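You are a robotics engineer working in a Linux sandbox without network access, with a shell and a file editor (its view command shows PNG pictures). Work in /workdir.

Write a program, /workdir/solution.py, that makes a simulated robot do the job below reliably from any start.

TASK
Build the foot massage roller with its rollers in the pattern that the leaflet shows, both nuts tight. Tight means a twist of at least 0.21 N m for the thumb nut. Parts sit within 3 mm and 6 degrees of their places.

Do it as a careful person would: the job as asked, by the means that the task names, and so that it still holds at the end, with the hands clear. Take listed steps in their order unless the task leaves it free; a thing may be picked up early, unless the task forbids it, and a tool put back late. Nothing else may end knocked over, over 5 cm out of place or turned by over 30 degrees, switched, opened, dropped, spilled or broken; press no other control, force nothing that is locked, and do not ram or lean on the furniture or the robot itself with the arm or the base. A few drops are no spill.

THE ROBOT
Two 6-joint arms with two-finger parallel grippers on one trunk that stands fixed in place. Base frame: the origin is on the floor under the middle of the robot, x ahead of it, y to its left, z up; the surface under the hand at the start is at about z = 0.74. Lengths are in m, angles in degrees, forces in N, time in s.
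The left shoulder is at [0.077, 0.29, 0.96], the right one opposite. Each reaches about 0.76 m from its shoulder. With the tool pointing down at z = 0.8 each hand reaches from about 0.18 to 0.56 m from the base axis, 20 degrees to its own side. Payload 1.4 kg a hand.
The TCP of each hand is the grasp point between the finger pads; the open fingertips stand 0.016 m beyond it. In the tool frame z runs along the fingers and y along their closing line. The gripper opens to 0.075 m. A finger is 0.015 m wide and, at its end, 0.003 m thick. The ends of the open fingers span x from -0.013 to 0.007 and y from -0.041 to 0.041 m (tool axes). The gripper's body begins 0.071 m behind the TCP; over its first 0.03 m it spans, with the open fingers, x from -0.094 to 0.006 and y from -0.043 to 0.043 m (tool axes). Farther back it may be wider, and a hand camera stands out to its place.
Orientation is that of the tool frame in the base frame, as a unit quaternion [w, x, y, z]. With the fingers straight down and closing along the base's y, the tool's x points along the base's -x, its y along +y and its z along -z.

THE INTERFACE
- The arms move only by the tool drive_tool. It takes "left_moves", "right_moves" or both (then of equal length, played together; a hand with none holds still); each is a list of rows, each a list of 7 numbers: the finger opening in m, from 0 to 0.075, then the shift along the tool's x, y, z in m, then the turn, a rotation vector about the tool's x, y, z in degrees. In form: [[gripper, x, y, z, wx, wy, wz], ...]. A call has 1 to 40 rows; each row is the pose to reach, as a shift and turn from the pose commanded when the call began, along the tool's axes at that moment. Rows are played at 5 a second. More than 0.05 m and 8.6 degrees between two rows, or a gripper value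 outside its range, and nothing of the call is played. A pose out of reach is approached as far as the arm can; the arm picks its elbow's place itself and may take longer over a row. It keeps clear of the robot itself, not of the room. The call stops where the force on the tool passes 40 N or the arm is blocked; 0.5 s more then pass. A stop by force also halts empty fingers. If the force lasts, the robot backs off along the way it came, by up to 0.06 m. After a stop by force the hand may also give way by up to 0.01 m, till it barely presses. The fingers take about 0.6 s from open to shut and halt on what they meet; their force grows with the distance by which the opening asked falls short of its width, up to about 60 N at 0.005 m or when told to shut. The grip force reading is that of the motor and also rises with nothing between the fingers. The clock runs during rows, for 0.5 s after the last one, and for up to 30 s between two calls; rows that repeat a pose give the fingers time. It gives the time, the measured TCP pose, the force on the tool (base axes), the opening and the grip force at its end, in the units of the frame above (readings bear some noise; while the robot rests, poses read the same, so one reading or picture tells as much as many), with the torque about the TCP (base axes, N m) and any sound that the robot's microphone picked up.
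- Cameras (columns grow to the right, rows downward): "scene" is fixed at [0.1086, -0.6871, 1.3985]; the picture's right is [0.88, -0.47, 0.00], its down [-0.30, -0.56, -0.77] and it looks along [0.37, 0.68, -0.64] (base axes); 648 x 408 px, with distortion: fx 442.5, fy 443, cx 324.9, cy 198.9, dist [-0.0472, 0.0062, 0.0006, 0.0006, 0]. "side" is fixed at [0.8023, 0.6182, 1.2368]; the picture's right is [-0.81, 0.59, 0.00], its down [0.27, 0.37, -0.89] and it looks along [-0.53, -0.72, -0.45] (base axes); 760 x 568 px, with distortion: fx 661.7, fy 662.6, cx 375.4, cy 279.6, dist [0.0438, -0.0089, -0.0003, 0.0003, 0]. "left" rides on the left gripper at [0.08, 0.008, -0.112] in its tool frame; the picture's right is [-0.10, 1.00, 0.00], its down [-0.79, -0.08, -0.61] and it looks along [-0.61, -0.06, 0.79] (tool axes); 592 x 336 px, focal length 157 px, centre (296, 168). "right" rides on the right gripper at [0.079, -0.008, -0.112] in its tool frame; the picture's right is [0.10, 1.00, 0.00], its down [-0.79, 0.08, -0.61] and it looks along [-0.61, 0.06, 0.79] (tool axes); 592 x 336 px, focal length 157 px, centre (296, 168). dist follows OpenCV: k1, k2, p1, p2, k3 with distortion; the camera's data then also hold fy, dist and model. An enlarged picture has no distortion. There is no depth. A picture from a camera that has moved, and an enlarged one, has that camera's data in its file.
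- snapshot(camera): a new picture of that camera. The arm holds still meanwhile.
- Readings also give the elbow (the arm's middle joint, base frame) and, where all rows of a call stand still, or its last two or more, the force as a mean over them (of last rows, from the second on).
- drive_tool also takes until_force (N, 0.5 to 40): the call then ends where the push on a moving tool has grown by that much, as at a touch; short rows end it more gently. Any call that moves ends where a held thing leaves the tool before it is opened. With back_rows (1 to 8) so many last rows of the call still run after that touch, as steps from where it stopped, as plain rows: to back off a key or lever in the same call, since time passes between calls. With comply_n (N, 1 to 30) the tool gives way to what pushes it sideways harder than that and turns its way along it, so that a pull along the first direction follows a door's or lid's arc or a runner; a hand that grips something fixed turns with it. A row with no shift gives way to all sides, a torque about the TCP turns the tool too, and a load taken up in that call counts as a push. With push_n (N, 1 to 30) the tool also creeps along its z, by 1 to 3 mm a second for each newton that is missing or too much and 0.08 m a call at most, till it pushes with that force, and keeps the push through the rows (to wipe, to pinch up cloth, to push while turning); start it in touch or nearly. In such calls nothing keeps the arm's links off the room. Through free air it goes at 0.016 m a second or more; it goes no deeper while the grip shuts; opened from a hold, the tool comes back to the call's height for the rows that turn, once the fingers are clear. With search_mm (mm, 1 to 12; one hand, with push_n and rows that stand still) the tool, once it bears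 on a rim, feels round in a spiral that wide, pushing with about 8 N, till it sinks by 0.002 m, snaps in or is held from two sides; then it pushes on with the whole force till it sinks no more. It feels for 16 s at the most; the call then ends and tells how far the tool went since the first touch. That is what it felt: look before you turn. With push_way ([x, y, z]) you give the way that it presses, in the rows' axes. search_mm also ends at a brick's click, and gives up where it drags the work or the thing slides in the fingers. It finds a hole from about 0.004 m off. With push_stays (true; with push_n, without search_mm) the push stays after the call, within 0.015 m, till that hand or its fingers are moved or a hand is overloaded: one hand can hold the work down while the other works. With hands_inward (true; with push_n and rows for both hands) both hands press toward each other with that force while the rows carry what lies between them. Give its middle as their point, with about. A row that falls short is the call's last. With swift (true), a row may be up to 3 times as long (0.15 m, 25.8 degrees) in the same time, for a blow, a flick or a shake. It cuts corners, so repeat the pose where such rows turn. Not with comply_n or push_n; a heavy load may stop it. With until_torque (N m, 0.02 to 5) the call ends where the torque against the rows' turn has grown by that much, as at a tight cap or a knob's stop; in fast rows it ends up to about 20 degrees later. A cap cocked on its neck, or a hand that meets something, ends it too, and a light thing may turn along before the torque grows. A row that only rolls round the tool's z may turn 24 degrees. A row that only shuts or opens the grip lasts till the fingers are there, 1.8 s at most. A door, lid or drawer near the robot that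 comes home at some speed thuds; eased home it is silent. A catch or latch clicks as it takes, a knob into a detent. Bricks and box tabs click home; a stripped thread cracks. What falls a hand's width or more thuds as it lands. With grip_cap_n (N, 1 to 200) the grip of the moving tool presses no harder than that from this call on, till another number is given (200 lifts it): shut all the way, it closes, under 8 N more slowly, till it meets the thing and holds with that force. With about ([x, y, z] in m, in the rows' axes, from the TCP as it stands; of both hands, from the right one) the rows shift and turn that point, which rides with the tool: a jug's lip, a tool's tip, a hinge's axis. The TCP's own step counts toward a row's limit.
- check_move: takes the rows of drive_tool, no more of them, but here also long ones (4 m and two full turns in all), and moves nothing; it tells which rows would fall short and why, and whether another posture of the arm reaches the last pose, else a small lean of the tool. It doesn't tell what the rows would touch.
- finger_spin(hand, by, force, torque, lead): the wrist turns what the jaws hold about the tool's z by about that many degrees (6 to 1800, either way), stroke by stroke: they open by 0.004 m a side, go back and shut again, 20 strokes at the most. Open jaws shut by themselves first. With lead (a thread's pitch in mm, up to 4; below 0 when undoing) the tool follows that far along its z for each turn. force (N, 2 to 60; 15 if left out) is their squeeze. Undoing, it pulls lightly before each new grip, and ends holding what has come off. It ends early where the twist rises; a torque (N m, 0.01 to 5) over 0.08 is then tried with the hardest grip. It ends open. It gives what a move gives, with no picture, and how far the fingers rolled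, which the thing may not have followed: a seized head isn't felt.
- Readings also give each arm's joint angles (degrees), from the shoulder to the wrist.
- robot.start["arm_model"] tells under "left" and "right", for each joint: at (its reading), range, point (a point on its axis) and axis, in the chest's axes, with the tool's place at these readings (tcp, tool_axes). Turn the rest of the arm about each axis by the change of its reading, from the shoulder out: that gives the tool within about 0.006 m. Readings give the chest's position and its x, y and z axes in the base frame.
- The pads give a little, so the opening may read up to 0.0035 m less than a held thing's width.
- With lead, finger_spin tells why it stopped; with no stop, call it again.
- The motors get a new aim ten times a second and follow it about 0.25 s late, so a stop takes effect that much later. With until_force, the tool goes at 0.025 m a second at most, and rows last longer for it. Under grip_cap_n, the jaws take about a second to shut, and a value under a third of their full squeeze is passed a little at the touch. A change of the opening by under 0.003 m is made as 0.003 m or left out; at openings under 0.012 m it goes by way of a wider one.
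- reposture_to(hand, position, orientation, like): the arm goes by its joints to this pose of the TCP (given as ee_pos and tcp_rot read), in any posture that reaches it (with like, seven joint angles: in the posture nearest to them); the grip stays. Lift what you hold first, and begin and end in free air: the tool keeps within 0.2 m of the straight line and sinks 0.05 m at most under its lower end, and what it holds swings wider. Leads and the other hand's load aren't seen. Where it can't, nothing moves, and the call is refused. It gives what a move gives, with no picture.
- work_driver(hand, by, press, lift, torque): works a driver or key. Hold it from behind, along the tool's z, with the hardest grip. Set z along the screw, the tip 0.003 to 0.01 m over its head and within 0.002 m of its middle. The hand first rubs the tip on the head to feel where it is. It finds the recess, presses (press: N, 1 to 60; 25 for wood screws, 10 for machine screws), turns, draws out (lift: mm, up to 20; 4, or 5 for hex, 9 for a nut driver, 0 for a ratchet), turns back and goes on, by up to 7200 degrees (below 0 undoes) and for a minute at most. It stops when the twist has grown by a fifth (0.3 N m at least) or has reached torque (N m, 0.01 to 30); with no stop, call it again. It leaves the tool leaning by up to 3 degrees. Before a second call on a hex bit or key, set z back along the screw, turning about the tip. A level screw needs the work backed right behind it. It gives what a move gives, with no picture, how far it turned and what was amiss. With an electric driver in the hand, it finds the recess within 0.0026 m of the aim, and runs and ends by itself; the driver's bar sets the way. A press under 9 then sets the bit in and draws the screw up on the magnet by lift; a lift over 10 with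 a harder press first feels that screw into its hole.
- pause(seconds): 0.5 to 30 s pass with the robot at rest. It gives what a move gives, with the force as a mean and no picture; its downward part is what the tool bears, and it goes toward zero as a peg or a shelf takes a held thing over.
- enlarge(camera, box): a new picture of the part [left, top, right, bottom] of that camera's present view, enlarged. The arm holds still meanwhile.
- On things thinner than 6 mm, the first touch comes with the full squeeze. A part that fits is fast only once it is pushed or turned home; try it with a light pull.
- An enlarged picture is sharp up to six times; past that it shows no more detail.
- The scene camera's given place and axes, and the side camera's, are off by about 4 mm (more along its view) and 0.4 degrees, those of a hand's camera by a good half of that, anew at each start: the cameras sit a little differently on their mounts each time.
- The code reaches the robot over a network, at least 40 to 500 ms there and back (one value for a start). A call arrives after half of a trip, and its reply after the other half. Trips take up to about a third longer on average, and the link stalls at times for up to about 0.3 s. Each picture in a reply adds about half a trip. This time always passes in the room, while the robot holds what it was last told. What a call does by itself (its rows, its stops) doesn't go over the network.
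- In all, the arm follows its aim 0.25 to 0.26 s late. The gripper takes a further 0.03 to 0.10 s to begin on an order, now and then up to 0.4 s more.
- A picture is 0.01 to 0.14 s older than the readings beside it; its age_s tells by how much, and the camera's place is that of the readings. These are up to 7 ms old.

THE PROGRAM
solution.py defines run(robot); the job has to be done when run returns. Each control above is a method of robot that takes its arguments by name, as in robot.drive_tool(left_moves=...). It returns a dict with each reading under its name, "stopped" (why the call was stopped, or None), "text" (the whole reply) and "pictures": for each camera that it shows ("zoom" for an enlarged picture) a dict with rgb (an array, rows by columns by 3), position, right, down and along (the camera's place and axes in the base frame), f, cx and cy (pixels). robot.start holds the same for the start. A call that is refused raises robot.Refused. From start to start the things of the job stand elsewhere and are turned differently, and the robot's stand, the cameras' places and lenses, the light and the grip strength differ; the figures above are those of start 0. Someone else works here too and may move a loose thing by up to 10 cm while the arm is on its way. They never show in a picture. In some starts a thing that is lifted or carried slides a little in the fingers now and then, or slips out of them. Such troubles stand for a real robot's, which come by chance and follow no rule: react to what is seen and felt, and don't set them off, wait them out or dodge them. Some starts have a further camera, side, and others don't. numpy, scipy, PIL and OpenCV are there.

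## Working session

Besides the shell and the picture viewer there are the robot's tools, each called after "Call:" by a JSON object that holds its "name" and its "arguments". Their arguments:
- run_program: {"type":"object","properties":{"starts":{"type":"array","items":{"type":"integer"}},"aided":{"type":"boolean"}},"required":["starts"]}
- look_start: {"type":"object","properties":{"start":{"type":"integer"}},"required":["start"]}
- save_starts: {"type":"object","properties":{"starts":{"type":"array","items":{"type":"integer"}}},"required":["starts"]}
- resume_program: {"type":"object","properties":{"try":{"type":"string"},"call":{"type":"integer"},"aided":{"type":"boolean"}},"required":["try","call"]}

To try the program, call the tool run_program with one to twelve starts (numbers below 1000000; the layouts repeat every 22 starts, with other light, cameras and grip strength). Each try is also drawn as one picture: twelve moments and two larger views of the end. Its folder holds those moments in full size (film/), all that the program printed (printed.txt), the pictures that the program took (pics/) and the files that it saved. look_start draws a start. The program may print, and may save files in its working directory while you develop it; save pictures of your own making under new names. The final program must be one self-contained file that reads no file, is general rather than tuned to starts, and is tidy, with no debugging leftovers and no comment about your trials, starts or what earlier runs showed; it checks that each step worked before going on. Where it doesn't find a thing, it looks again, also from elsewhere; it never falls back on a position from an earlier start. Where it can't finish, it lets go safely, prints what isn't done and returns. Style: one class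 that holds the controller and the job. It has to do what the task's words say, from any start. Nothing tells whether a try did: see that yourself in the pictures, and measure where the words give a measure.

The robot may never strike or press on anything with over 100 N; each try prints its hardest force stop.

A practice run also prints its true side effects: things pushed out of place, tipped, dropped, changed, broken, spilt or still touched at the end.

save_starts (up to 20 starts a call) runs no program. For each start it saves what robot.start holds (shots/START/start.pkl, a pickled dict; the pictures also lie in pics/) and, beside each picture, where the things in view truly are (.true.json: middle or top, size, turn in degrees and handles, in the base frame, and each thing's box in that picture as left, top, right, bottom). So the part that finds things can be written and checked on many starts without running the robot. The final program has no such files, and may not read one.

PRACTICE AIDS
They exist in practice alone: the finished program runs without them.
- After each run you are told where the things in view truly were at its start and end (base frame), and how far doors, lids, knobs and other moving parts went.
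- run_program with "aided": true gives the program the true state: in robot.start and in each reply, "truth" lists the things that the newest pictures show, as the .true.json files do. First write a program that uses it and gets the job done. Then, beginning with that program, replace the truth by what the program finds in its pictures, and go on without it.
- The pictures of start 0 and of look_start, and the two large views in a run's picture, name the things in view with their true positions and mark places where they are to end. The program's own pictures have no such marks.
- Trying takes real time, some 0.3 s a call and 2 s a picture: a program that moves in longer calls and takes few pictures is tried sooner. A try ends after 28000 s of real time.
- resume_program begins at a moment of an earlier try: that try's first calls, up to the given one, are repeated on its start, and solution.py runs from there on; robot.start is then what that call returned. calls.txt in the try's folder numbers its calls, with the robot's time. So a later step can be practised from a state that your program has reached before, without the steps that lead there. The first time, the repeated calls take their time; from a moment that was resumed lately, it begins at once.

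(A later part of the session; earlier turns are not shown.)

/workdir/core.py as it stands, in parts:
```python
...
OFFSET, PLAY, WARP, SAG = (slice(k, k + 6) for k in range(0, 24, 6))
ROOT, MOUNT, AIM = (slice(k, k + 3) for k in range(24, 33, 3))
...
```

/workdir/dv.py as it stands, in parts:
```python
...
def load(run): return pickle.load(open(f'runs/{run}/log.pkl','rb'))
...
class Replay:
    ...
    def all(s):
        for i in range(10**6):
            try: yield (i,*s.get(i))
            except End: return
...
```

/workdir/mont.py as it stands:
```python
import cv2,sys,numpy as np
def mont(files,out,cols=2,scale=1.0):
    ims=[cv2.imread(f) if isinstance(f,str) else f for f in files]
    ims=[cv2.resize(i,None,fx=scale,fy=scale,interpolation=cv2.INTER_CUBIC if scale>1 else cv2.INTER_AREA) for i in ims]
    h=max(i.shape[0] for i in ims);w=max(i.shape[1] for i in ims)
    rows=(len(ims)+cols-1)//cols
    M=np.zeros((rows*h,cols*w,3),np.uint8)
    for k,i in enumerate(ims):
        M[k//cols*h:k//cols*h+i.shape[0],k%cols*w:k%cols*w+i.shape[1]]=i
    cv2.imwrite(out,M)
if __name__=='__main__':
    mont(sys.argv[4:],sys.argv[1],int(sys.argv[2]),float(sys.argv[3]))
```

```bash
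cd /workdir && cat build.sh mk.sh rs.sh x3.py x4.py x5.py spy.py harness.py; ls runs | tail -20
```

```text
#!/bin/bash
cd /workdir; cat src/[a-z]_*.py > core.py
#!/bin/bash
cd /workdir; ./build.sh; cat core.py harness.py spy.py $1 > solution.py; python3 -m py_compile solution.py
#!/bin/bash
# rs.sh experiment run call
cd /workdir; ./mk.sh $1; python3 -c "
import pickle,base64
print('STATE =',base64.b64encode(pickle.load(open('runs/$2/states.pkl','rb'))[$3]))" >> solution.py
def main(robot):
    import resource
    if round(robot.start['left_ee_pos'][0] * 1e4) % 3 == 0: robot.start['pictures'].pop('side', None)
    b = B(robot); b.build()
    note(b, 'NOTE rss', resource.getrusage(0).ru_maxrss // 1024)
    if b.seats and all(s.part for s in b.seats): mark(b, 'DONE')
def upgrade(b):
    b.table = b.furniture[0]
    for a in b.arms.values():
        if len(a.errors) == 27:
            keep = np.r_[0:12, 18:33]; e = np.zeros(33); c = np.diag(ERROR_SIGMA ** 2); e[keep] = a.errors; c[np.ix_(keep, keep)] = a.cov; a.errors, a.cov = e, c
    for s in b.seats:
        if s.axle: s.p = np.r_[s.axle.p[:2], s.p[2]]; s.R = s.axle.R
def main(robot):
    b = restore(B, robot); upgrade(b)
    todo = [s for s in b.seats if not s.part]
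    if todo[0].kind == 'rail':
        b.free_hands(); b.reseat_rollers(b.sweep()); todo = todo[:2]
    else: todo = todo[:2]
    for s in todo: b.mount(s)
    b.withdraw()
class D(B):
    def deliver(b, arm, seat, pose, lift=0.0):
        k = b.seats.index(seat) if seat in b.seats else -1
        if k in b.drops:
            b.drops.remove(k); note(b, 'NOTE drop', k)
            if k < 4:
                p, R = b.tool(arm); b.glide(arm, (p + [-.07, 0, 0], R))
            b.squeeze(arm, 2 * seat.half[0] + .01); b.squeeze(arm, 0)
        super().deliver(arm, seat, pose, lift)
def main(robot):
    h = round(robot.start['left_ee_pos'][0] * 1e4)
    if h % 3 == 0: robot.start['pictures'].pop('side', None)
    b = D(robot); b.drops = [] if h in CLEAN else [[1, 17], [3, 13], [6, 16], [], [2, 18], []][h // 3 % 6]
    b.build()
    if b.seats and all(s.part for s in b.seats): mark(b, 'DONE')
CLEAN = (3122, 3025, 3166)

def feel(b, arm, seat, *more):
    h = arm.hand
    note(b, *more, 'off', (arm.held.p - seat.p) * 1e3 if arm.held else '', 'lag', difference(b.tool(arm), b.aimed(arm)) * MM, b.reading[h + '_wrist_force'], b.opening(arm) * 1e3)
class B(RollerBuilder):
    def choose(b, seat, things):
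        r = super().choose(seat, things)
        if things is not b.loose: return r
        if not r: note(b, 'NOTE nochoice'); return r
        thing, take, put = r
        note(b, 'choose', b.seats.index(seat) if seat in b.seats else 'S', thing.kind, 'up' if is_upright(thing) else 'LYING', (thing.p - b.frame.p), take.arm.hand, take.style, take.cost, put.cost, put.lift, round(heading(put.pose[1][:, 1]) - 90)); return r
    def pick(b, thing, hold):
        p = pose_of(thing); b.score = 0
        try: super().pick(thing, hold)
        finally: note(b, 'pick', b.score, b.opening(hold.arm) * 1e3, difference(pose_of(hold.arm.taken[0]), p) * MM if hold.arm.held else '')
        mark(b, 'held')
    def measure_grip(b, arm, views):
        t = arm.held; p = pose_of(t); super().measure_grip(arm, views); b.views = views
        note(b, ' seen', [v.camera[:2] + '?' * (not v.trusted) for v in views], difference(pose_of(t), p) * MM, t.seen, t.support)
    def line_up(b, arm, seat, e):
        super().line_up(arm, seat, e)
        if seat.axle and seat.entry > .05: RollerBuilder.look_for_part(b, seat, b.views); note(b, ' empty', b.score, b.found.support); seat.part = None
    def settle(b, arm, pose, points, tol=.0012):
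        n = b.robot.n; m = b.miss(arm, pose, points); super().settle(arm, pose, points, tol); note(b, ' settle', m * 1e3, b.robot.n - n, b.miss(arm, pose, points) * 1e3)
    def lower(b, arm, seat, lift, *a):
        n = b.robot.n; r = super().lower(arm, seat, lift, *a); feel(b, arm, seat, ' lower', lift * 1e3, r, 'pushed' * (b.robot.n - n - 1)); return r
    def look_for_part(b, seat, views):
        super().look_for_part(seat, views); t = b.found
        note(b, 'part', seat.kind, bool(seat.part), b.score, t.support, t.seen, difference(pose_of(t), pose_of(seat)) * MM)
    def take_stock(b, views):
        r = super().take_stock(views); note(b, 'stock', r, len(b.loose), sum(not s.part for s in b.seats)); return r
    def twist(b, arm, seat, d):
        n = b.robot.n; r = super().twist(arm, seat, d); note(b, 'twist', d, b.robot.n - n, r); return r
    def plan_stroke(b, seat):
        r = super().plan_stroke(seat); note(b, 'stroke', r[0].hand, len(r[1]), round(math.degrees(math.acos(-r[1][0][1][2, 2])))); return r
    def report(b, e): note(b, 'SETBACK', e); mark(b, 'setback')
    def mount(b, seat): mark(b, b.seats.index(seat)); super().mount(seat)
    def feel_in(b, arm, seat):
        h = b.height(arm, seat); super().feel_in(arm, seat); note(b, 'NOTE search', h * 1e3, b.height(arm, seat) * 1e3)
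    def register(b, view):
        b.S = []; p = view.p; v = super().register(view)
        if len(b.S) > 1: note(b, 'reg', v.camera, *b.S, norm(v.p - p) * 1e3)
        return v
    def matched(b, *a):
        r = super().matched(*a); b.S.append(r.support); return r
    def relax(b, arm):
        p = b.tool(arm); f = b.reading[arm.hand + '_wrist_force']; super().relax(arm); note(b, 'NOTE relax', bool(b.reading['stopped']))
    def prepare(b):
        super().prepare(); note(b, 'NOTE', ''.join(s.kind[0] for s in b.seats[4:16]), (b.frame.p * 1e3).astype(int)[:2], len(b.stands))
    def breakaway(b, seat):
        arm, stroke = b.plan_stroke(seat); arm.gap = NUT_GAP; pose = stroke[len(stroke) // 2]
        b.travel(arm, joints_for(arm.hand, raised(pose, seat.approach), arm.errors)); b.settle(arm, pose, pose[0][None]); b.squeeze(arm, 0); T = []
        for d in np.arange(1, 12): b.follow(arm, [orbited(pose, seat.p, d)]); T.append(round(-100 * b.reading[arm.hand + '_wrist_torque'][2]))
        note(b, 'NOTE undo', *T); b.squeeze(arm, NUT_GAP); b.glide(arm, raised(b.tool(arm), seat.approach))

import pickle, time, traceback, base64, zlib
np.set_printoptions(precision=2, suppress=True, linewidth=200)
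MM = np.array([1e3] * 3 + [57.3] * 3)
STATE = None
class Logged:
    def __init__(s, robot):
        s._r = robot; s.Refused = robot.Refused; s.start = robot.start; s.log = [('start', {}, s.pack(robot.start))]; s.n = 0; s.truth = []
    def pack(s, r):
        r = {k: v for k, v in r.items() if k not in ('scene', 'side', 'left', 'right', 'zoom')}
        r['pictures'] = {c: {**p, 'rgb': cv2.imencode('.png', p['rgb'], [cv2.IMWRITE_PNG_COMPRESSION, 1])[1]} for c, p in r.get('pictures', {}).items()}
        return r
    def add(s, *e):
        s.n += 1
        if s.n % 40 == 0: s.flush(s.n - 40); s.log = []
        s.log.append(e)
    def flush(s, i): pickle.dump(s.log, open('log%04d.pkl' % i, 'wb'))
    def __getattr__(s, name):
        def f(**k):
            try: r = getattr(s._r, name)(**k)
            except s.Refused as e:
                s.add(name, k, {'refused': str(e)}); raise
            s.truth = r.get('truth') or s.truth
            s.add(name, k, s.pack(r)); return r
        return f
STATES = {}; NOTES = []
def dumps(b):
    d = {k: v for k, v in vars(b).items() if k not in ('robot', 'reading', 'views')}
    d['lenses'] = {c: Record(f=l.f, centre=l.centre, size=l.size) for c, l in b.lenses.items()}
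    d['stands'] = {c: Record(p=l.p, R=l.R, cov=l.cov) for c, l in b.stands.items()}
    return zlib.compress(pickle.dumps(d))
def mark(b, label=''):
    STATES[b.robot.n] = dumps(b); note(b, 'MARK', label)
def note(b, *a):
    NOTES.append(f"{b.robot.n} t{b.reading['time_s']:.0f} " + ' '.join(f'{x:.2f}' if isinstance(x, float) else str(x) for x in a))
def restore(cls, robot, state=None):
    b = cls.__new__(cls); vars(b).update(pickle.loads(zlib.decompress(state or base64.b64decode(STATE)))); b.robot = robot; b.reading = robot.start
    if 'time_s' not in b.reading or 'left_ee_pos' not in b.reading: b.reading = robot.pause(seconds=.5)
    return b
def run(robot):
    r = Logged(robot); t = time.time()
    try: main(r)
    except Exception as e: print(repr(e)); NOTES.append(traceback.format_exc()[-900:])
    print('calls', r.n, 'real', round(time.time() - t), 'cpu', round(time.process_time()))
    r.flush(r.n // 40 * 40); pickle.dump(STATES, open('states.pkl', 'wb')); open('notes.txt', 'w').write('\n'.join(NOTES) + '\n')
032_start56
032_start57
032_start59
032_start60
032_start61
032_start63
032_start64
032_start65
033_start46
033_start50
033_start59
033_start66
033_start67
033_start69
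033_start70
033_start71
033_start73
033_start74
033_start77
033_start80
```

```bash
cd /workdir && awk '$1>=905' runs/033_start50/notes.txt | cut -c1-170 | grep -v nochoice | head -150
```

```text
909 t1176  seen ['le', 'ri', 'sc', 'si'] [-0.15 -3.31 -0.42  0.88 -0.59  0.01] 133 0.68
911 t1180  settle 7.45 2 1.18
915 t1180  seen ['le', 'ri', 'sc', 'si'] [-0.35 -0.21  1.34 -0.68  1.74 -0.07] 132 0.72
917 t1185  settle 1.23 2 0.48
919 t1188  lower 2.50 False pushed off [ 3.53  0.2  10.29] lag [ 3.34 -0.26  7.7  -0.08 -1.03  0.06] [1.9, -1.0, 5.6] 28.40
924 t1193  seen ['le', 'ri', 'sc', 'si'] [ 0.34  2.7   0.44  0.82 -0.53  0.04] 121 0.80
931 t1198 part nut True 0.69 0.78 152 [0.08 0.17 7.46 0.7  0.27 0.  ]
931 t1198 stroke left 22 20
936 t1202 part nut True 0.69 0.76 156 [-0.06  0.11  7.38  0.5   0.11  0.  ]
938 t1209  settle 1.28 0 1.28
946 t1220 part nut True 0.69 0.75 132 [-0.05  0.52  7.1   0.64  0.12 -0.  ]
947 t1227  settle 1.10 0 1.10
955 t1239 part nut True 0.66 0.71 133 [-0.04 -0.59  6.18  0.52  0.35  0.  ]
956 t1246  settle 0.79 0 0.79
964 t1257 part nut True 0.68 0.74 133 [ 0.11 -0.21  5.77  0.22  0.39  0.  ]
965 t1265  settle 0.32 0 0.32
973 t1275 part nut True 0.70 0.75 133 [0.13 0.17 5.39 0.02 0.47 0.  ]
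974 t1283  settle 0.92 0 0.92
982 t1295 part nut True 0.69 0.74 133 [ 0.12 -0.25  4.55  0.38  0.42  0.  ]
983 t1303  settle 0.83 0 0.83
991 t1313 part nut True 0.62 0.64 129 [ 0.01 -0.57  3.85 -0.03  0.54  0.  ]
992 t1320  settle 0.74 0 0.74
1000 t1332 part nut True 0.67 0.68 133 [-0.06 -0.61  3.23  0.35  0.33  0.  ]
1001 t1339  settle 1.11 0 1.11
1009 t1351 part nut True 0.71 0.76 128 [ 0.15 -0.04  2.97 -0.2   0.26 -0.  ]
1010 t1358  settle 1.33 0 1.33
1018 t1369 part nut True 0.68 0.71 133 [-0.34 -0.68  2.2  -0.18  0.58  0.  ]
1019 t1377  settle 1.49 0 1.49
1027 t1387 part nut True 0.71 0.74 128 [-0.05 -0.04  2.06 -0.49 -0.21 -0.  ]
1029 t1396  settle 1.84 1 0.88
1037 t1406 part nut True 0.66 0.70 129 [-0.37 -0.21  2.03  0.08 -0.55  0.  ]
1038 t1414  settle 1.10 0 1.10
1046 t1425 part nut True 0.68 0.70 133 [-0.1  -0.24  0.62 -0.37  0.34  0.  ]
1047 t1432  settle 1.23 0 1.23
1056 t1445 twist 45 7 0.57
1062 t1447 part nut True 0.61 0.70 123 [0.79 0.15 0.14 0.4  0.4  0.  ]
1063 t1451 MARK 18
1063 t1451 choose 18 nut up [-0.1  -0.24 -0.01] right (30, 0.008, 0) 2.95 3.70 0.00 80
1071 t1463  settle 10.76 3 1.07
1073 t1467 pick 0.83 28.10 [ 0.48  0.95 -0.02 -0.   -0.   -0.  ]
1073 t1467 MARK held
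1078 t1470  seen ['le', 'ri', 'sc', 'si'] [ 0.5  -0.45  1.6  -2.   -1.15 -0.01] 110 0.75
1085 t1481  settle 6.56 7 0.82
1089 t1481  seen ['le', 'ri', 'sc', 'si'] [-0.07  0.15 -0.03 -0.48 -1.05  0.  ] 123 0.75
1089 t1481  settle 0.90 0 0.90
1091 t1486  lower 2.50 False pushed off [ 1.55 -0.    8.51] lag [ 1.63 -0.92  5.95  0.12 -0.64 -0.15] [3.3, 1.7, 1.1] 28.10
1096 t1490  seen ['le', 'ri', 'sc', 'si'] [-2.69  2.58 -0.44  1.39  2.    0.01] 116 0.68
1103 t1496 part nut True 0.61 0.71 156 [-0.23 -0.43  7.52  0.09  0.35  0.  ]
1103 t1496 stroke left 18 40
1109 t1505 part nut True 0.71 0.81 155 [-0.13 -0.14  7.52 -0.15  0.24 -0.  ]
1111 t1512  settle 0.94 0 0.94
1116 t1521 reg left 0.19 0.80 0.80 11.28
1119 t1521 part nut True 0.63 0.74 131 [-0.67 -0.33  7.31  0.2   0.21  0.  ]
1121 t1529  settle 2.36 1 0.92
1126 t1539 reg left 0.14 0.77 0.77 6.39
1129 t1539 part nut True 0.69 0.82 152 [-0.02 -0.46  6.6   0.01  0.39  0.  ]
1135 t1552  settle 1.83 5 0.73
1136 t1554 SETBACK the nut is not between the fingers
1136 t1554 MARK setback
1141 t1564 reg left 0.35 0.49 0.46 0.00
1181 t1613 part nut True 0.70 0.79 423 [-0.38 -0.21  6.71  0.16  0.29  0.  ]
1181 t1613 stock True 0 0
1181 t1613 stroke left 18 40
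1183 t1621 reg left 0.40 0.84 0.84 6.79
1186 t1621 part nut True 0.72 0.81 156 [ 0.48 -0.07  7.1  -0.19 -0.6   0.  ]
1188 t1628  settle 1.20 0 1.20
1193 t1638 reg left 0.22 0.72 0.72 10.16
1196 t1638 part nut True 0.71 0.83 129 [-0.89 -0.31  6.22  0.04  0.58  0.  ]
1197 t1646  settle 0.43 0 0.43
1198 t1647 SETBACK the nut is not between the fingers
1198 t1647 MARK setback
1203 t1658 reg left 0.32 0.80 0.79 10.99
1243 t1706 part nut True 0.72 0.79 421 [-0.35  0.05  6.28  0.79  0.07  0.  ]
1243 t1706 stock True 0 0
1243 t1706 stroke left 18 40
1245 t1714 reg left 0.41 0.84 0.84 6.24
1248 t1714 part nut True 0.69 0.78 156 [ 0.53 -0.13  6.67  0.09 -1.14 -0.  ]
1250 t1721  settle 0.70 0 0.70
1255 t1733 reg left 0.23 0.74 0.74 9.29
1258 t1733 part nut True 0.71 0.84 128 [-1.1  -0.67  5.83  0.13  0.44  0.  ]
1259 t1740  settle 0.98 0 0.98
1260 t1742 SETBACK the nut is not between the fingers
1260 t1742 MARK setback
1265 t1752 reg left 0.33 0.81 0.81 6.30
1305 t1801 part nut True 0.74 0.79 482 [-0.33 -0.36  5.82  0.56  0.15  0.  ]
1305 t1801 stock True 0 0
1305 t1801 stroke left 18 40
1307 t1809 reg left 0.38 0.85 0.85 7.39
1310 t1809 part nut True 0.74 0.85 156 [ 0.36 -0.11  6.14  0.22 -0.79  0.  ]
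1312 t1816  settle 1.10 0 1.10
1317 t1826 reg left 0.24 0.87 0.85 10.27
1320 t1826 part nut True 0.69 0.80 131 [-1.11 -0.66  5.46  0.19  0.3   0.  ]
1321 t1833  settle 0.77 0 0.77
1337 t1854 twist 45 14 0.10
1340 t1856 reg left 0.46 0.76 0.73 3.89
1343 t1856 part nut True 0.68 0.84 130 [-0.18 -0.28  5.26  0.42  0.28  0.  ]
1348 t1866  settle 2.41 4 0.94
1353 t1876 reg left 0.25 0.74 0.74 8.72
1356 t1876 part nut True 0.70 0.81 127 [-0.47 -0.66  4.71 -0.06  0.45  0.  ]
1360 t1887  settle 1.60 3 1.33
1368 t1898 part nut True 0.75 0.89 141 [-0.16 -0.09  4.03 -0.23  0.41  0.  ]
1369 t1906  settle 0.68 0 0.68
1370 t1907 SETBACK the nut is not between the fingers
1370 t1907 MARK setback
1375 t1917 reg left 0.29 0.46 0.85 10.30
1415 t1966 part nut True 0.76 0.83 423 [0.17 0.25 4.31 0.65 0.06 0.  ]
1415 t1966 stock True 0 0
1415 t1966 stroke left 18 40
1417 t1973 reg left 0.44 0.83 0.83 5.44
1420 t1973 part nut True 0.76 0.86 156 [ 0.44 -0.18  4.34  0.03 -0.61  0.  ]
1422 t1980  settle 1.23 0 1.23
1427 t1990 reg left 0.21 0.91 0.91 9.95
1430 t1990 part nut True 0.71 0.83 127 [-0.52 -0.76  3.83  0.36  0.18  0.  ]
1431 t1997  settle 0.54 0 0.54
1432 t1999 SETBACK the nut is not between the fingers
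1432 t1999 MARK setback
1437 t2009 reg left 0.38 0.53 0.52 0.00
1477 t2058 part nut True 0.73 0.80 421 [-0.06 -0.12  3.82  0.51  0.35  0.  ]
1477 t2058 stock True 0 0
1477 t2058 stroke left 18 40
1479 t2065 reg left 0.42 0.83 0.83 6.28
1482 t2065 part nut True 0.71 0.78 156 [ 0.51 -0.55  3.93 -0.11 -0.66  0.  ]
1486 t2075  settle 1.81 2 0.39
1491 t2084 reg left 0.21 0.79 0.79 9.61
1494 t2084 part nut True 0.72 0.83 125 [-0.52 -0.67  3.34  0.24  0.2   0.  ]
1495 t2092  settle 0.47 0 0.47
1498 t2102 SETBACK a move was stopped in row 1 (left hand): the held thing left the tool; the commanded pose is now the measured one
1498 t2102 MARK setback
1501 t2109 MARK DONE
```

```bash
cd /workdir && cat dv.py tmp/pic.py tmp/tx.py tmp/ls.py tmp/q1.py tmp/b1.py; ls runs/033_start50 runs/033_start50/film
```

```text
from core import *
import pickle,json,time,sys
from mont import mont
np.set_printoptions(precision=2,suppress=True,linewidth=200)
def load(run): return pickle.load(open(f'runs/{run}/log.pkl','rb'))
def data(p):
    p=dict(p);p['rgb']=cv2.imdecode(p['png'],1)[...,::-1];return p
def mkview(d,cov=None):
    p,R=stated_pose(d);return Record(p=p,R=R,cov=cov,pictures=[picture(d)],blockers=np.zeros((0,18,4)))
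def draw(view,things,scenery=(),k=0,s=1):
    pic=view.pictures[k];im=cv2.resize(pic.rgb[...,::-1],None,fx=s,fy=s,interpolation=cv2.INTER_CUBIC)
    if not things: return im
    P,T=visible_outline(view,things,scenery);l=(P-view.p)@view.R;u=project(pic,l);t=image_direction(l,T@view.R)
    for a,b,ok in zip((u+.5)*s-.5,t,within(pic,u)):
        if ok: cv2.line(im,tuple(((a-b*1.5)*16).astype(int)),tuple(((a+b*1.5)*16).astype(int)),(255,0,255),1,cv2.LINE_AA,4)
    return im
def truth(s):
    return json.load(open(f'shots/{s%22}/pics/000_scene.true.json'))['things']
def truth(s):
    import glob
    T={}
    for f in sorted(glob.glob(f'shots/{s%22}/pics/*.true.json')):
        for t in json.load(open(f))['things']: T[(t['name'],tuple(t['centre']))]=t
    return list(T.values())
def origin(s):
    ax=[t['centre'] for t in truth(s) if 'axle' in t['name']]
    return np.array([ax[0][0]-.08,max(a[1] for a in ax)+.15,0])
def fixture(o):
    return [body('frame',o+BASE_TOP*Z),body('board',o+BOARD_Z*Z),body('rack',o+[.08,-.222,BOARD_Z+.015])]
import glob
class End(BaseException): pass
class Replay:
    class Refused(Exception): pass
    def __init__(s,run,stop=None):
        s.files=sorted(glob.glob(f'runs/{run}/log0*.pkl')+glob.glob(f'runs/{run}/log[1-9]*.pkl'));s.i=0;s.ch=None;s.stop=stop;s.start=s.unpack(s.get(0)[2])
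    def get(s,i):
        if i//40>=len(s.files): raise End()
        if s.ch!=i//40: s.ch=i//40;s.buf=pickle.load(open(s.files[s.ch],'rb'))
        if i%40>=len(s.buf): raise End()
        return s.buf[i%40]
    def all(s):
        for i in range(10**6):
            try: yield (i,*s.get(i))
            except End: return
    def unpack(s,r):
        if 'refused' in r: raise s.Refused(r['refused'])
        return {**r,'pictures':{c:{**p,'rgb':cv2.imdecode(p['rgb'],1)} for c,p in r['pictures'].items()}}
    def __getattr__(s,name):
        def f(**k):
            s.i+=1
            if s.stop and s.i>=s.stop: raise End()
            n,kk,r=s.get(s.i)
            if n!=name or kk.get('camera')!=k.get('camera'): print('DIVERGED',s.i,n,name);raise End()
            return s.unpack(r)
        return f
def crop(v,k,things,centre,r=.028,size=200,scenery=()):
    pic=v.pictures[k];l=(centre-v.p)@v.R;u=project(pic,l)
    if not within(pic,u,5): return None
    s=size/2/(r*pic.f/l[2]);M=np.array([[s,0,size/2-s*u[0]],[0,s,size/2-s*u[1]]])
    im=cv2.warpAffine(pic.rgb[...,::-1],M,(size,size),flags=cv2.INTER_CUBIC)
    if things:
        P,T=visible_outline(v,things,scenery)
        for a in project(pic,(P-v.p)@v.R)*s+M[:,2]:
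            if abs(a).max()<1e4: cv2.circle(im,tuple((a*16).astype(int)),16,(255,0,255),-1,cv2.LINE_AA,4)
    return im
def true_things(s,F):
    out=[]
    for t in truth(s):
        if 'roller' in t['name']:
            R=F[0].R@rot_z(math.radians(t['yaw']+90))@rot_y(math.pi/2) if t['tilt'] else np.eye(3)
            out.append(body('axle' if 'axle' in t['name'] else t['name'].split()[0],F[0].R@(t['centre']-origin(s))+F[0].p*[1,1,0],R))
    return out
def plot(series,w=420,h=200,ylim=None,xlim=None,label=''):
    im=np.full((h,w,3),255,np.uint8);S=[np.array(s,float) if np.ndim(s)==2 else np.c_[np.arange(len(s)),s] for s in series];A=np.concatenate(S)
    lo=np.nanmin(A,0);hi=np.nanmax(A,0)
    if ylim: lo[1],hi[1]=ylim
    if xlim: lo[0],hi[0]=xlim
    f=lambda P:np.c_[(P[:,0]-lo[0])/(hi[0]-lo[0]+1e-9)*(w-10)+5,h-5-(P[:,1]-lo[1])/(hi[1]-lo[1]+1e-9)*(h-10)].astype(np.int32)
    cv2.polylines(im,[f(np.array([[lo[0],0],[hi[0],0]]))],0,(200,200,200))
    for s,c in zip(S,itertools.cycle([(200,0,0),(0,0,220),(0,150,0),(0,0,0),(200,0,200),(0,150,200)])): cv2.polylines(im,[f(s)],0,c,1,cv2.LINE_AA)
    cv2.putText(im,f'{label} y {lo[1]:.2f}..{hi[1]:.2f} x {lo[0]:.1f}..{hi[0]:.1f}',(4,12),0,.4,(0,0,0));cv2.rectangle(im,(0,0),(w-1,h-1),(0,0,0));return im
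def jlog(run,h):
    R=Replay(run)
    def rp(r):
        w,*xyz=r[h+'_tcp_rot'];return np.array(r[h+'_ee_pos']),Rotation.from_quat([*xyz,w]).as_matrix()
    cmd=rp(R.start);O=[]
    for i,n,k,r in R.all():
        if n=='drive_tool' and h+'_moves' in k:
            m=k[h+'_moves'][-1];cmd=compose(cmd,(np.array(m[1:4]),rotation(np.radians(m[4:]))))
            O.append((i,np.degrees(inverse(h,*cmd)),np.degrees(inverse(h,*rp(r))),r[h+'_joint angles']))
    return [np.array(c) for c in zip(*O)]
def play(run,x,g):
    for f in ('harness.py','spy.py',x): exec(open(f).read(),g)
    R=Replay(run);R.truth=[];type(R).n=property(lambda s:s.i)
    st=[l for l in open(f'runs/{run}/solution.py') if l.startswith("STATE = b")]
    if st: exec(st[0],g)
    try: g['main'](R)
    except (End,Setback) as e: print('end',e)
def sheet(ims,h=336,cols=2): mont([cv2.resize(i,(i.shape[1]*h//i.shape[0],h),interpolation=cv2.INTER_AREA) for i in ims],'tmp/m0.png',cols)
from dv import *
ims=[]
for a in sys.argv[1:]:
    run,ks=a.split(':');R=Replay(run)
    for k in ks.split(','): ims.append(cv2.imdecode(R.get(int(k))[2]['pictures']['zoom']['rgb'],1)[...,::-1].copy())
sheet(ims,260,2 if len(ims)<=4 else 3)
from dv import *
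for a in sys.argv[1:]:
    run,ks=a.split(':');R=Replay(run)
    for i in ks.split(','):
        n,k,r=R.get(int(i));h=list(k)[0].split('_')[0]
        print(run,i,[(a,np.shape(v)) for a,v in k.items()],' | '.join(l for l in r['text'].split('\n') if not any(w in l for w in ('force','torque:','gap','chest','icture','elbow','time','_rot','allow')) and not l.startswith('left_' if h=='right' else 'right_'))[:600])
from dv import *
R=Replay(sys.argv[1])
print(' '.join(f"{i}{n[0]}{(k.get('camera') or list(k)[0])[:2]}" for i,n,k,r in R.all() if int(sys.argv[2])<=i<=int(sys.argv[3])))
from dv import *
import core,zlib
exec(open('harness.py').read())
def at(run,call):
    R=Replay(run);S=pickle.load(open(f'runs/{run}/states.pkl','rb'))
    j=call
    while 'left_ee_pos' not in R.get(j)[2]: j-=1
    R.start=R.unpack(R.get(j)[2]);R.i=call
    return restore(RollerBuilder,R,S[call])
if __name__=='__main__':
  import re
  out=[]
  for f in sorted(glob.glob('runs/02[0-4]*/notes.txt')):
    run=f.split('/')[1]
    for l in open(f):
      m=re.match(r'(\d+) t\d+ choose (\d+) (\w+) LYING \[(.*?)\] (\w+)',l)
      if not m: continue
      call=int(m[1]);S=pickle.load(open(f'runs/{run}/states.pkl','rb'));k=max(c for c in S if c<=call)
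      b=at(run,k);R=b.robot;p=np.array(m[4].split(),float)+b.frame.p
      t=min(b.loose,key=lambda t:norm(t.p-p))
      if k!=call: continue
      while R.get(R.i+1)[0]=='drive_tool': b.reading=R.drive_tool()
      v=b.register(b.view(m[5],around(t,.02)))
      out.append((run,call,v,t,b.everything(t)));print(run,call,t.kind,v.trusted)
  pickle.dump(out,open('tmp/lying.pkl','wb'))
from dv import *
import core
run=sys.argv[1];R=Replay(run);b=RollerBuilder(R);ims=[]
fl=core.find_leaflet;rp=core.read_pattern;oldfit=core.fit
last=[]
def fit2(v,t,s,r): oldfit(v,t,s,r);last[:]=t
core.fit=fit2
def f2(v,board):
    r=fl(v,board);t=last[0];print('leaf',bool(r),t.support,t.p,heading(t.R[:,0]));ims.append(draw(v,[t]));return r
def r2(v,l,s):
    r=rp(v,l,s);print('pat',r);ims.append(draw(v,[],k=-1));V.append((v,l,s));return r
V=[]
core.find_leaflet=f2;core.read_pattern=r2
try: b.find_fixture();b.sweep();b.read_leaflet()
except (End,Setback) as e: print(e)
pickle.dump(V,open(f'tmp/L{run}.pkl','wb'))
sheet(ims[:12],250,3)
runs/033_start50:
calls.txt
film
film.png
log0000.pkl
log0040.pkl
log0080.pkl
log0120.pkl
log0160.pkl
log0200.pkl
log0240.pkl
log0280.pkl
log0320.pkl
log0360.pkl
log0400.pkl
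log0440.pkl
log0480.pkl
log0520.pkl
log0560.pkl
log0600.pkl
log0640.pkl
log0680.pkl
log0720.pkl
log0760.pkl
log0800.pkl
log0840.pkl
log0880.pkl
log0920.pkl
log0960.pkl
log1000.pkl
log1040.pkl
log1080.pkl
log1120.pkl
log1160.pkl
log1200.pkl
log1240.pkl
log1280.pkl
log1320.pkl
log1360.pkl
log1400.pkl
log1440.pkl
log1480.pkl
notes.txt
pics
printed.txt
solution.py
states.pkl

runs/033_start50/film:
00_0s.png
01_54s.png
02_140s.png
03_225s.png
04_348s.png
05_534s.png
06_731s.png
07_953s.png
08_1174s.png
09_1451s.png
10_1785s.png
11_2109s.png
```

```bash
cd /workdir && cat > tmp/g1.py <<'E'
from dv import *
R=Replay(sys.argv[1]);h=sys.argv[4]
for i,n,k,r in R.all():
    if int(sys.argv[2])<=i<=int(sys.argv[3]) and n=='drive_tool' and h+'_moves' in k:
        m=k[h+'_moves'];print(i,len(m),'g%.0f'%(m[-1][0]*1e3),'gap %.1f'%(r[h+'_finger_gap']*1e3),r[h+'_grip_force'],np.array(r[h+'_ee_pos'])*1e3,np.delete(r[h+'_joint angles'],2),r[h+'_wrist_force'],r[h+'_wrist_torque'],(r['stopped'] or '')[:40],'OOR'*('out of reach' in r['text']))
E
./py tmp/g1.py 033_start50 1103 1140 left; ./py tmp/g1.py 033_start50 1183 1200 left; ./py tmp/ls.py 033_start50 1103 1140; ./py tmp/pic.py 033_start50:1116,1117,1118,1119,1126,1127
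```

```text
1105 16 g44 gap 44.2 0.0 [495.4 -12.7 955.5] [35.8 28.3 84.1 21.8 89.2 -4. ] [0.6, 0.3, 1.7] [0.0, 0.05, -0.03]  
1110 5 g44 gap 44.2 0.0 [491.  -16.3 921.3] [36.5 30.3 88.2 16.9 90.  -3.1] [1.4, -0.5, 0.9] [0.02, 0.06, -0.08]  
1111 12 g44 gap 44.2 0.0 [489.3 -29.6 919.6] [ 45.8  55.6  40.7  68.4 131.2  73.2] [-5.1, 8.3, -1.6] [-0.06, 0.01, -0.03]  
1112 2 g0 gap 28.1 53.4 [489.6 -28.6 920.1] [ 45.7  56.2  39.5  69.4 131.4  73.2] [-1.3, 3.8, 0.8] [-0.17, -0.1, -0.07]  
1113 20 g0 gap 28.1 53.0 [507.8  -9.  912.8] [ 27.7  55.   42.2  66.4  53.3 -72.6] [-4.5, 4.7, 0.0] [-0.07, -0.08, 0.07]  
1114 1 g0 gap 28.1 53.2 [509.7  -7.1 914. ] [ 27.5  55.2  41.7  66.6  53.5 -72.4] [-8.4, 3.2, -0.3] [-0.07, 0.01, -0.01]  
1115 2 g44 gap 44.2 0.0 [509.6  -7.6 914.3] [ 27.5  55.2  41.7  66.5  53.5 -72.4] [-1.1, -0.3, -0.2] [0.02, 0.01, -0.03]  
1120 21 g44 gap 44.2 0.0 [500.9 -22.8 919.8] [ 44.4  57.6  37.   69.7 131.1  72.9] [-5.7, 8.6, -2.5] [-0.07, 0.03, -0.04]  
1121 2 g44 gap 44.2 0.1 [499.3 -22.7 921.5] [ 44.5  57.3  37.1  70.  131.   72.8] [-1.2, 2.3, -2.4] [-0.01, -0.03, 0.01]  
1122 2 g0 gap 25.4 52.9 [499.3 -21.4 923.8] [ 44.5  56.7  37.7  69.8 131.3  72.6] [2.5, -0.5, 0.5] [0.09, 0.1, -0.04]  
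1123 20 g0 gap 24.8 53.4 [509.  -16.  916.2] [ 27.3  57.   38.7  67.7  49.9 -72.8] [-8.3, 1.5, -0.6] [0.03, 0.05, 0.06]  
1124 1 g0 gap 24.8 52.7 [510.5 -16.5 917.5] [ 27.2  57.3  38.   67.8  49.9 -72.7] [-8.4, 3.3, 1.1] [-0.02, -0.02, 0.03]  
1125 2 g44 gap 43.9 0.1 [511.3 -17.2 922.3] [ 27.3  57.3  37.   68.3  49.9 -72.7] [-1.3, 1.4, -0.6] [0.03, -0.05, 0.02]  
1130 22 g44 gap 43.9 0.1 [503.2 -20.2 920.4] [ 44.1  56.3  39.5  67.7 131.4  72.4] [-4.7, 6.7, -2.2] [-0.1, -0.02, -0.02]  
1131 2 g44 gap 43.9 0.0 [504.1 -19.9 929.7] [ 44.   56.5  37.   69.5 131.4  72.3] [-5.7, 8.8, -2.2] [-0.09, -0.01, -0.01]  
1132 2 g44 gap 43.9 0.2 [503.7 -20.7 926.3] [ 44.2  56.2  38.4  68.5 131.6  72.4] [8.2, -7.6, 0.8] [0.08, 0.05, 0.03]  
1133 2 g44 gap 43.9 0.0 [501.7 -16.3 916.5] [ 44.   57.5  37.9  69.7 131.5  72.3] [-3.9, 4.8, -0.9] [0.0, -0.03, 0.0]  
1134 2 g44 gap 43.9 0.0 [500.3 -17.  914.8] [ 44.1  57.2  38.8  69.2 131.6  72.5] [4.6, -5.1, -1.4] [0.03, 0.03, -0.03]  
1135 2 g44 gap 43.9 0.0 [502.6 -18.9 921.9] [ 44.1  56.6  38.7  68.7 131.6  72.3] [4.6, -5.7, 0.9] [0.03, -0.02, 0.03]  
1136 2 g0 gap 0.0 40.7 [504.4 -18.1 929. ] [ 44.   55.3  39.7  67.7 131.9  72.2] [3.8, -4.5, 2.9] [0.03, 0.04, -0.02]  
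1137 1 g0 gap 0.0 41.1 [503.9 -17.4 931.9] [ 44.   55.2  39.4  68.3 132.   72.5] [2.5, -2.2, 0.2] [0.01, 0.06, 0.02]  
1138 2 g12 gap 11.9 0.1 [505.9 -17.2 934.7] [ 43.8  55.2  38.7  68.4 131.9  72.4] [-4.0, 4.4, -1.6] [-0.04, -0.03, 0.04]  
1139 20 g12 gap 11.9 0.1 [ 351.9  384.5 1004.4] [-31.1  -4.7 107.6  63.7  48.3 -77.1] [1.3, 1.6, 1.1] [-0.04, 0.12, 0.04]  
1140 12 g12 gap 11.9 0.0 [490.6  78.2 985.2] [28.1 34.4 59.7 59.7 93.7  4. ] [-3.9, 2.7, -2.4] [-0.03, 0.04, -0.05]  
1187 5 g44 gap 43.9 0.0 [489.4 -17.6 921.6] [36.7 30.1 88.8 16.3 90.  -2.8] [2.1, -1.2, 2.0] [0.04, 0.09, -0.06]  
1188 12 g44 gap 43.9 0.0 [491.5 -32.1 918.8] [ 46.   56.1  40.3  67.8 131.8  73.3] [-3.7, 6.9, -1.6] [-0.05, 0.0, -0.04]  
1189 2 g0 gap 28.7 52.9 [491.1 -28.4 919.1] [ 45.9  56.3  39.8  68.9 132.4  73.3] [0.7, 0.1, 2.2] [-0.21, 0.04, -0.06]  
1190 20 g0 gap 28.7 53.3 [508.6  -9.8 912.1] [ 27.7  55.6  41.4  66.5  53.4 -72. ] [-3.5, 3.5, 0.5] [-0.14, -0.09, 0.04]  
1191 1 g0 gap 28.7 53.0 [510.2  -9.1 913.1] [ 27.6  55.7  41.   66.7  53.5 -72. ] [-1.5, 1.3, 1.4] [0.03, 0.02, -0.01]  
1192 2 g44 gap 43.6 0.0 [509.6  -8.5 911. ] [ 27.6  55.6  41.6  66.3  53.5 -72. ] [4.4, -2.0, 0.3] [0.06, 0.05, 0.01]  
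1197 22 g44 gap 43.6 0.1 [499.2 -23.5 920.4] [ 44.6  56.5  39.   68.5 131.4  73.1] [-5.3, 8.0, -2.6] [-0.06, 0.01, -0.04]  
1198 2 g0 gap 24.8 52.5 [498.7 -20.9 922.6] [ 44.6  57.   37.6  70.  132.   72.9] [3.5, -3.0, -0.4] [0.01, 0.06, -0.06]  
1199 1 g0 gap 24.8 53.1 [499.5 -19.3 922.9] [ 44.5  56.9  37.8  70.  132.   72.9] [-3.1, 3.8, -3.0] [0.01, -0.09, 0.0]  
1200 2 g37 gap 37.0 0.1 [499.7 -20.7 923. ] [ 44.6  57.1  37.5  70.  132.   72.9] [2.9, -3.0, 0.6] [0.02, 0.05, 0.01]  
1103esi 1104dri 1105dle 1106ele 1107eri 1108esc 1109esi 1110dle 1111dle 1112dle 1113dle 1114dle 1115dle 1116ele 1117eri 1118esc 1119esi 1120dle 1121dle 1122dle 1123dle 1124dle 1125dle 1126ele 1127eri 1128esc 1129esi 1130dle 1131dle 1132dle 1133dle 1134dle 1135dle 1136dle 1137dle 1138dle 1139dle 1140dle
```

View /workdir/tmp/m0.png

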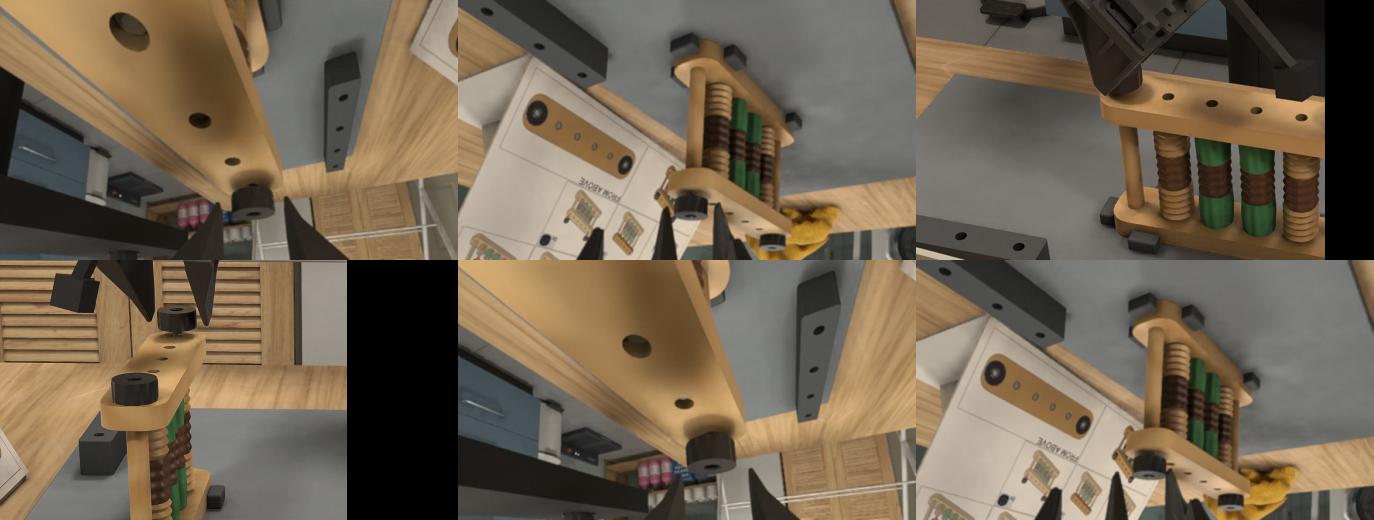

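```bash
cd /workdir && cat > tmp/g2.py <<'E'
from dv import *
import zlib
S=pickle.load(open(f'runs/{sys.argv[1]}/states.pkl','rb'));h=sys.argv[2]
for k in list(S)[::int(sys.argv[3])]:
    d=pickle.loads(zlib.decompress(S[k]));e=d['arms'][h].errors
    print(k,np.degrees(e[OFFSET]),np.degrees(e[WARP]),np.degrees(e[SAG])[1:],e[ROOT]*1e3,e[MOUNT]*1e3)
E
./py tmp/g2.py 033_start50 left 2; grep " reg " runs/033_start50/notes.txt | head -30; grep -c " reg " runs/03[23]*/notes.txt
```

```text
53 [ 0.88  0.42 -3.35  8.02 -2.14  0.08] [-0.05 -0.01  0.07  0.01 -0.02  0.04] [-0.04 -0.09  0.58  0.19 -0.  ] [ 12.18   0.56 -17.87] [ 1.86  0.64 -3.72]
133 [ 0.9   0.55 -3.43  7.97 -2.21  0.08] [ 0.04 -0.01 -0.03 -0.01 -0.05  0.03] [-0.04 -0.09  0.6   0.15  0.  ] [ 11.81   0.82 -17.25] [ 1.92  0.55 -3.68]
173 [ 0.87  0.59 -3.48  8.   -2.19  0.11] [ 0.04  0.02 -0.07 -0.02 -0.04  0.04] [-0.05 -0.09  0.6   0.15  0.  ] [ 11.79   0.98 -17.26] [ 1.92  0.57 -3.65]
232 [ 0.85  0.64 -3.51  8.02 -2.19  0.14] [ 0.03  0.08 -0.1  -0.03 -0.04  0.05] [-0.05 -0.09  0.59  0.15  0.  ] [ 11.82   1.12 -17.3 ] [ 1.93  0.58 -3.63]
282 [ 0.83  0.64 -3.53  8.04 -2.19  0.15] [ 0.02  0.1  -0.12 -0.05 -0.04  0.06] [-0.05 -0.09  0.59  0.14  0.  ] [ 11.9    1.17 -17.42] [ 1.93  0.59 -3.62]
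308 [ 1.08  0.65 -2.91  7.47 -2.1  -0.08] [ 0.17  0.1  -0.01 -0.03  0.02 -0.23] [-0.05 -0.08  0.66  0.14 -0.  ] [ 12.01  -0.87 -14.31] [ 2.47  1.32 -3.6 ]
345 [ 1.04  0.41 -2.96  7.69 -2.07  0.01] [ 0.26  0.09 -0.03  0.06  0.03 -0.2 ] [-0.04 -0.08  0.58  0.1  -0.01] [ 12.94  -0.42 -15.54] [ 2.66  1.33 -3.72]
374 [ 1.02  0.49 -3.01  7.68 -2.1   0.03] [ 0.11  0.12 -0.19  0.06 -0.07 -0.1 ] [-0.04 -0.08  0.59  0.05 -0.01] [ 12.89  -0.17 -15.29] [ 2.7   1.28 -3.71]
420 [ 0.89  0.37 -2.55  7.23 -2.08  0.08] [-0.54  0.    0.21  0.3   0.    0.02] [-0.03 -0.07  0.82  0.03 -0.01] [ 12.48   0.2  -12.98] [ 2.67  1.38 -3.59]
452 [ 1.    0.44 -2.46  6.98 -2.22 -0.05] [ 0.09  0.13 -0.04 -0.13 -0.04 -0.17] [-0.03 -0.06  0.79  0.06 -0.01] [ 11.71   0.02 -12.1 ] [ 2.21  1.46 -3.78]
486 [ 0.99  0.5  -2.5   6.99 -2.22 -0.03] [ 0.    0.14 -0.15 -0.02 -0.04  0.04] [-0.03 -0.06  0.8   0.04 -0.01] [ 11.64   0.14 -11.9 ] [ 2.2   1.48 -3.66]
524 [ 0.54 -0.72 -0.99  6.19 -2.18  0.45] [ 0.35 -0.34  0.59 -0.21 -0.48 -0.76] [ 0.03 -0.05  0.08  0.21  0.01] [14.61  3.8  -9.61] [ 2.41  1.53 -3.47]
558 [ 0.51 -0.87 -0.83  6.07 -2.2   0.49] [ 0.16 -0.23  0.29  0.28 -0.09 -0.34] [ 0.03 -0.05  0.31  0.13  0.01] [15.    4.17 -9.36] [ 2.46  1.5  -3.41]
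608 [ 0.51 -0.87 -0.85  6.04 -2.17  0.48] [ 0.08  0.15 -0.11 -0.07  0.24 -0.02] [ 0.04 -0.05  0.36  0.13  0.02] [14.96  3.96 -9.36] [ 2.57  1.61 -3.53]
638 [ 0.51 -0.85 -0.89  6.04 -2.17  0.49] [ 0.05  0.04 -0.13  0.04  0.06  0.09] [ 0.04 -0.05  0.35  0.12  0.02] [14.86  3.99 -9.21] [ 2.56  1.6  -3.49]
661 [ 0.54 -0.87 -0.8   5.88 -2.18  0.49] [ 0.13 -0.05 -0.11 -0.11 -0.15  0.11] [ 0.04 -0.05  0.46  0.19  0.02] [14.78  3.86 -8.62] [ 2.65  1.57 -3.51]
696 [ 0.51 -0.98 -0.68  5.81 -2.21  0.5 ] [-0.15  0.11  0.14  0.07 -0.3  -0.04] [ 0.05 -0.04  0.49  0.23  0.02] [15.03  4.11 -8.49] [ 2.63  1.54 -3.55]
756 [ 0.55 -0.86 -0.63  5.69 -2.21  0.48] [-0.06 -0.12 -0.16  0.14 -0.06  0.24] [ 0.05 -0.04  0.56  0.36  0.02] [15.18  3.92 -8.08] [ 2.56  1.27 -3.82]
793 [ 0.64 -0.24 -0.82  5.26 -2.36  0.36] [-0.66 -0.66  1.24 -0.28  0.41  0.32] [-0.    0.05  0.43  0.62  0.02] [13.77  4.08 -5.8 ] [ 2.    0.56 -3.59]
903 [ 0.68 -0.24 -0.84  5.23 -2.35  0.34] [ 0.03  0.22  0.22 -0.17  0.32  0.  ] [0.   0.05 0.42 0.64 0.02] [13.64  3.96 -5.74] [ 1.97  0.56 -3.63]
1073 [ 0.67 -0.26 -0.86  5.29 -2.31  0.35] [-0.11  0.17 -0.17  0.04  0.25  0.05] [0.01 0.04 0.4  0.61 0.02] [13.79  3.92 -5.94] [ 2.01  0.58 -3.79]
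1198 [ 0.67  0.2  -1.44  5.79 -2.56  0.19] [-0.32 -0.33  0.96 -0.04  0.06 -0.09] [-0.02  0.02  0.33  0.97 -0.  ] [11.8   5.26 -7.55] [ 0.76 -0.37 -3.77]
1370 [ 0.76  0.63 -1.74  5.73 -2.77 -0.  ] [-0.6  -0.03  0.55  0.21  0.12 -0.  ] [-0.04  0.1   0.    0.94 -0.07] [11.    6.11 -6.65] [-1.02 -1.53 -4.04]
1498 [ 0.81  0.8  -1.87  5.7  -2.86 -0.06] [-0.37 -0.16  0.63  0.19  0.2   0.  ] [-0.06  0.13 -0.06  1.1  -0.09] [10.59  6.35 -6.6 ] [-1.87 -1.92 -4.33]
18 t24 reg left 0.18 0.87 0.87 8.64
490 t625 reg left 0.46 0.57 0.57 0.72
501 t641 reg left 0.52 0.83 0.83 8.24
789 t1044 reg left 0.39 0.85 0.85 11.11
817 t1079 reg left 0.59 0.64 0.64 1.79
1116 t1521 reg left 0.19 0.80 0.80 11.28
1126 t1539 reg left 0.14 0.77 0.77 6.39
1141 t1564 reg left 0.35 0.49 0.46 0.00
1183 t1621 reg left 0.40 0.84 0.84 6.79
1193 t1638 reg left 0.22 0.72 0.72 10.16
1203 t1658 reg left 0.32 0.80 0.79 10.99
1245 t1714 reg left 0.41 0.84 0.84 6.24
1255 t1733 reg left 0.23 0.74 0.74 9.29
1265 t1752 reg left 0.33 0.81 0.81 6.30
1307 t1809 reg left 0.38 0.85 0.85 7.39
1317 t1826 reg left 0.24 0.87 0.85 10.27
1340 t1856 reg left 0.46 0.76 0.73 3.89
1353 t1876 reg left 0.25 0.74 0.74 8.72
1375 t1917 reg left 0.29 0.46 0.85 10.30
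1417 t1973 reg left 0.44 0.83 0.83 5.44
1427 t1990 reg left 0.21 0.91 0.91 9.95
1437 t2009 reg left 0.38 0.53 0.52 0.00
1479 t2065 reg left 0.42 0.83 0.83 6.28
1491 t2084 reg left 0.21 0.79 0.79 9.61
runs/032_start46/notes.txt:470
runs/032_start50/notes.txt:144
runs/032_start53/notes.txt:4
runs/032_start54/notes.txt:5
runs/032_start56/notes.txt:2
runs/032_start57/notes.txt:5
runs/032_start59/notes.txt:7
runs/032_start60/notes.txt:1
runs/032_start61/notes.txt:2
runs/032_start63/notes.txt:3
runs/032_start64/notes.txt:3
runs/032_start65/notes.txt:5
runs/033_start46/notes.txt:1
runs/033_start50/notes.txt:24
runs/033_start59/notes.txt:1
runs/033_start66/notes.txt:0
runs/033_start67/notes.txt:3
runs/033_start69/notes.txt:2
runs/033_start70/notes.txt:0
runs/033_start71/notes.txt:1
runs/033_start73/notes.txt:4
runs/033_start74/notes.txt:1
runs/033_start77/notes.txt:2
runs/033_start80/notes.txt:5
```

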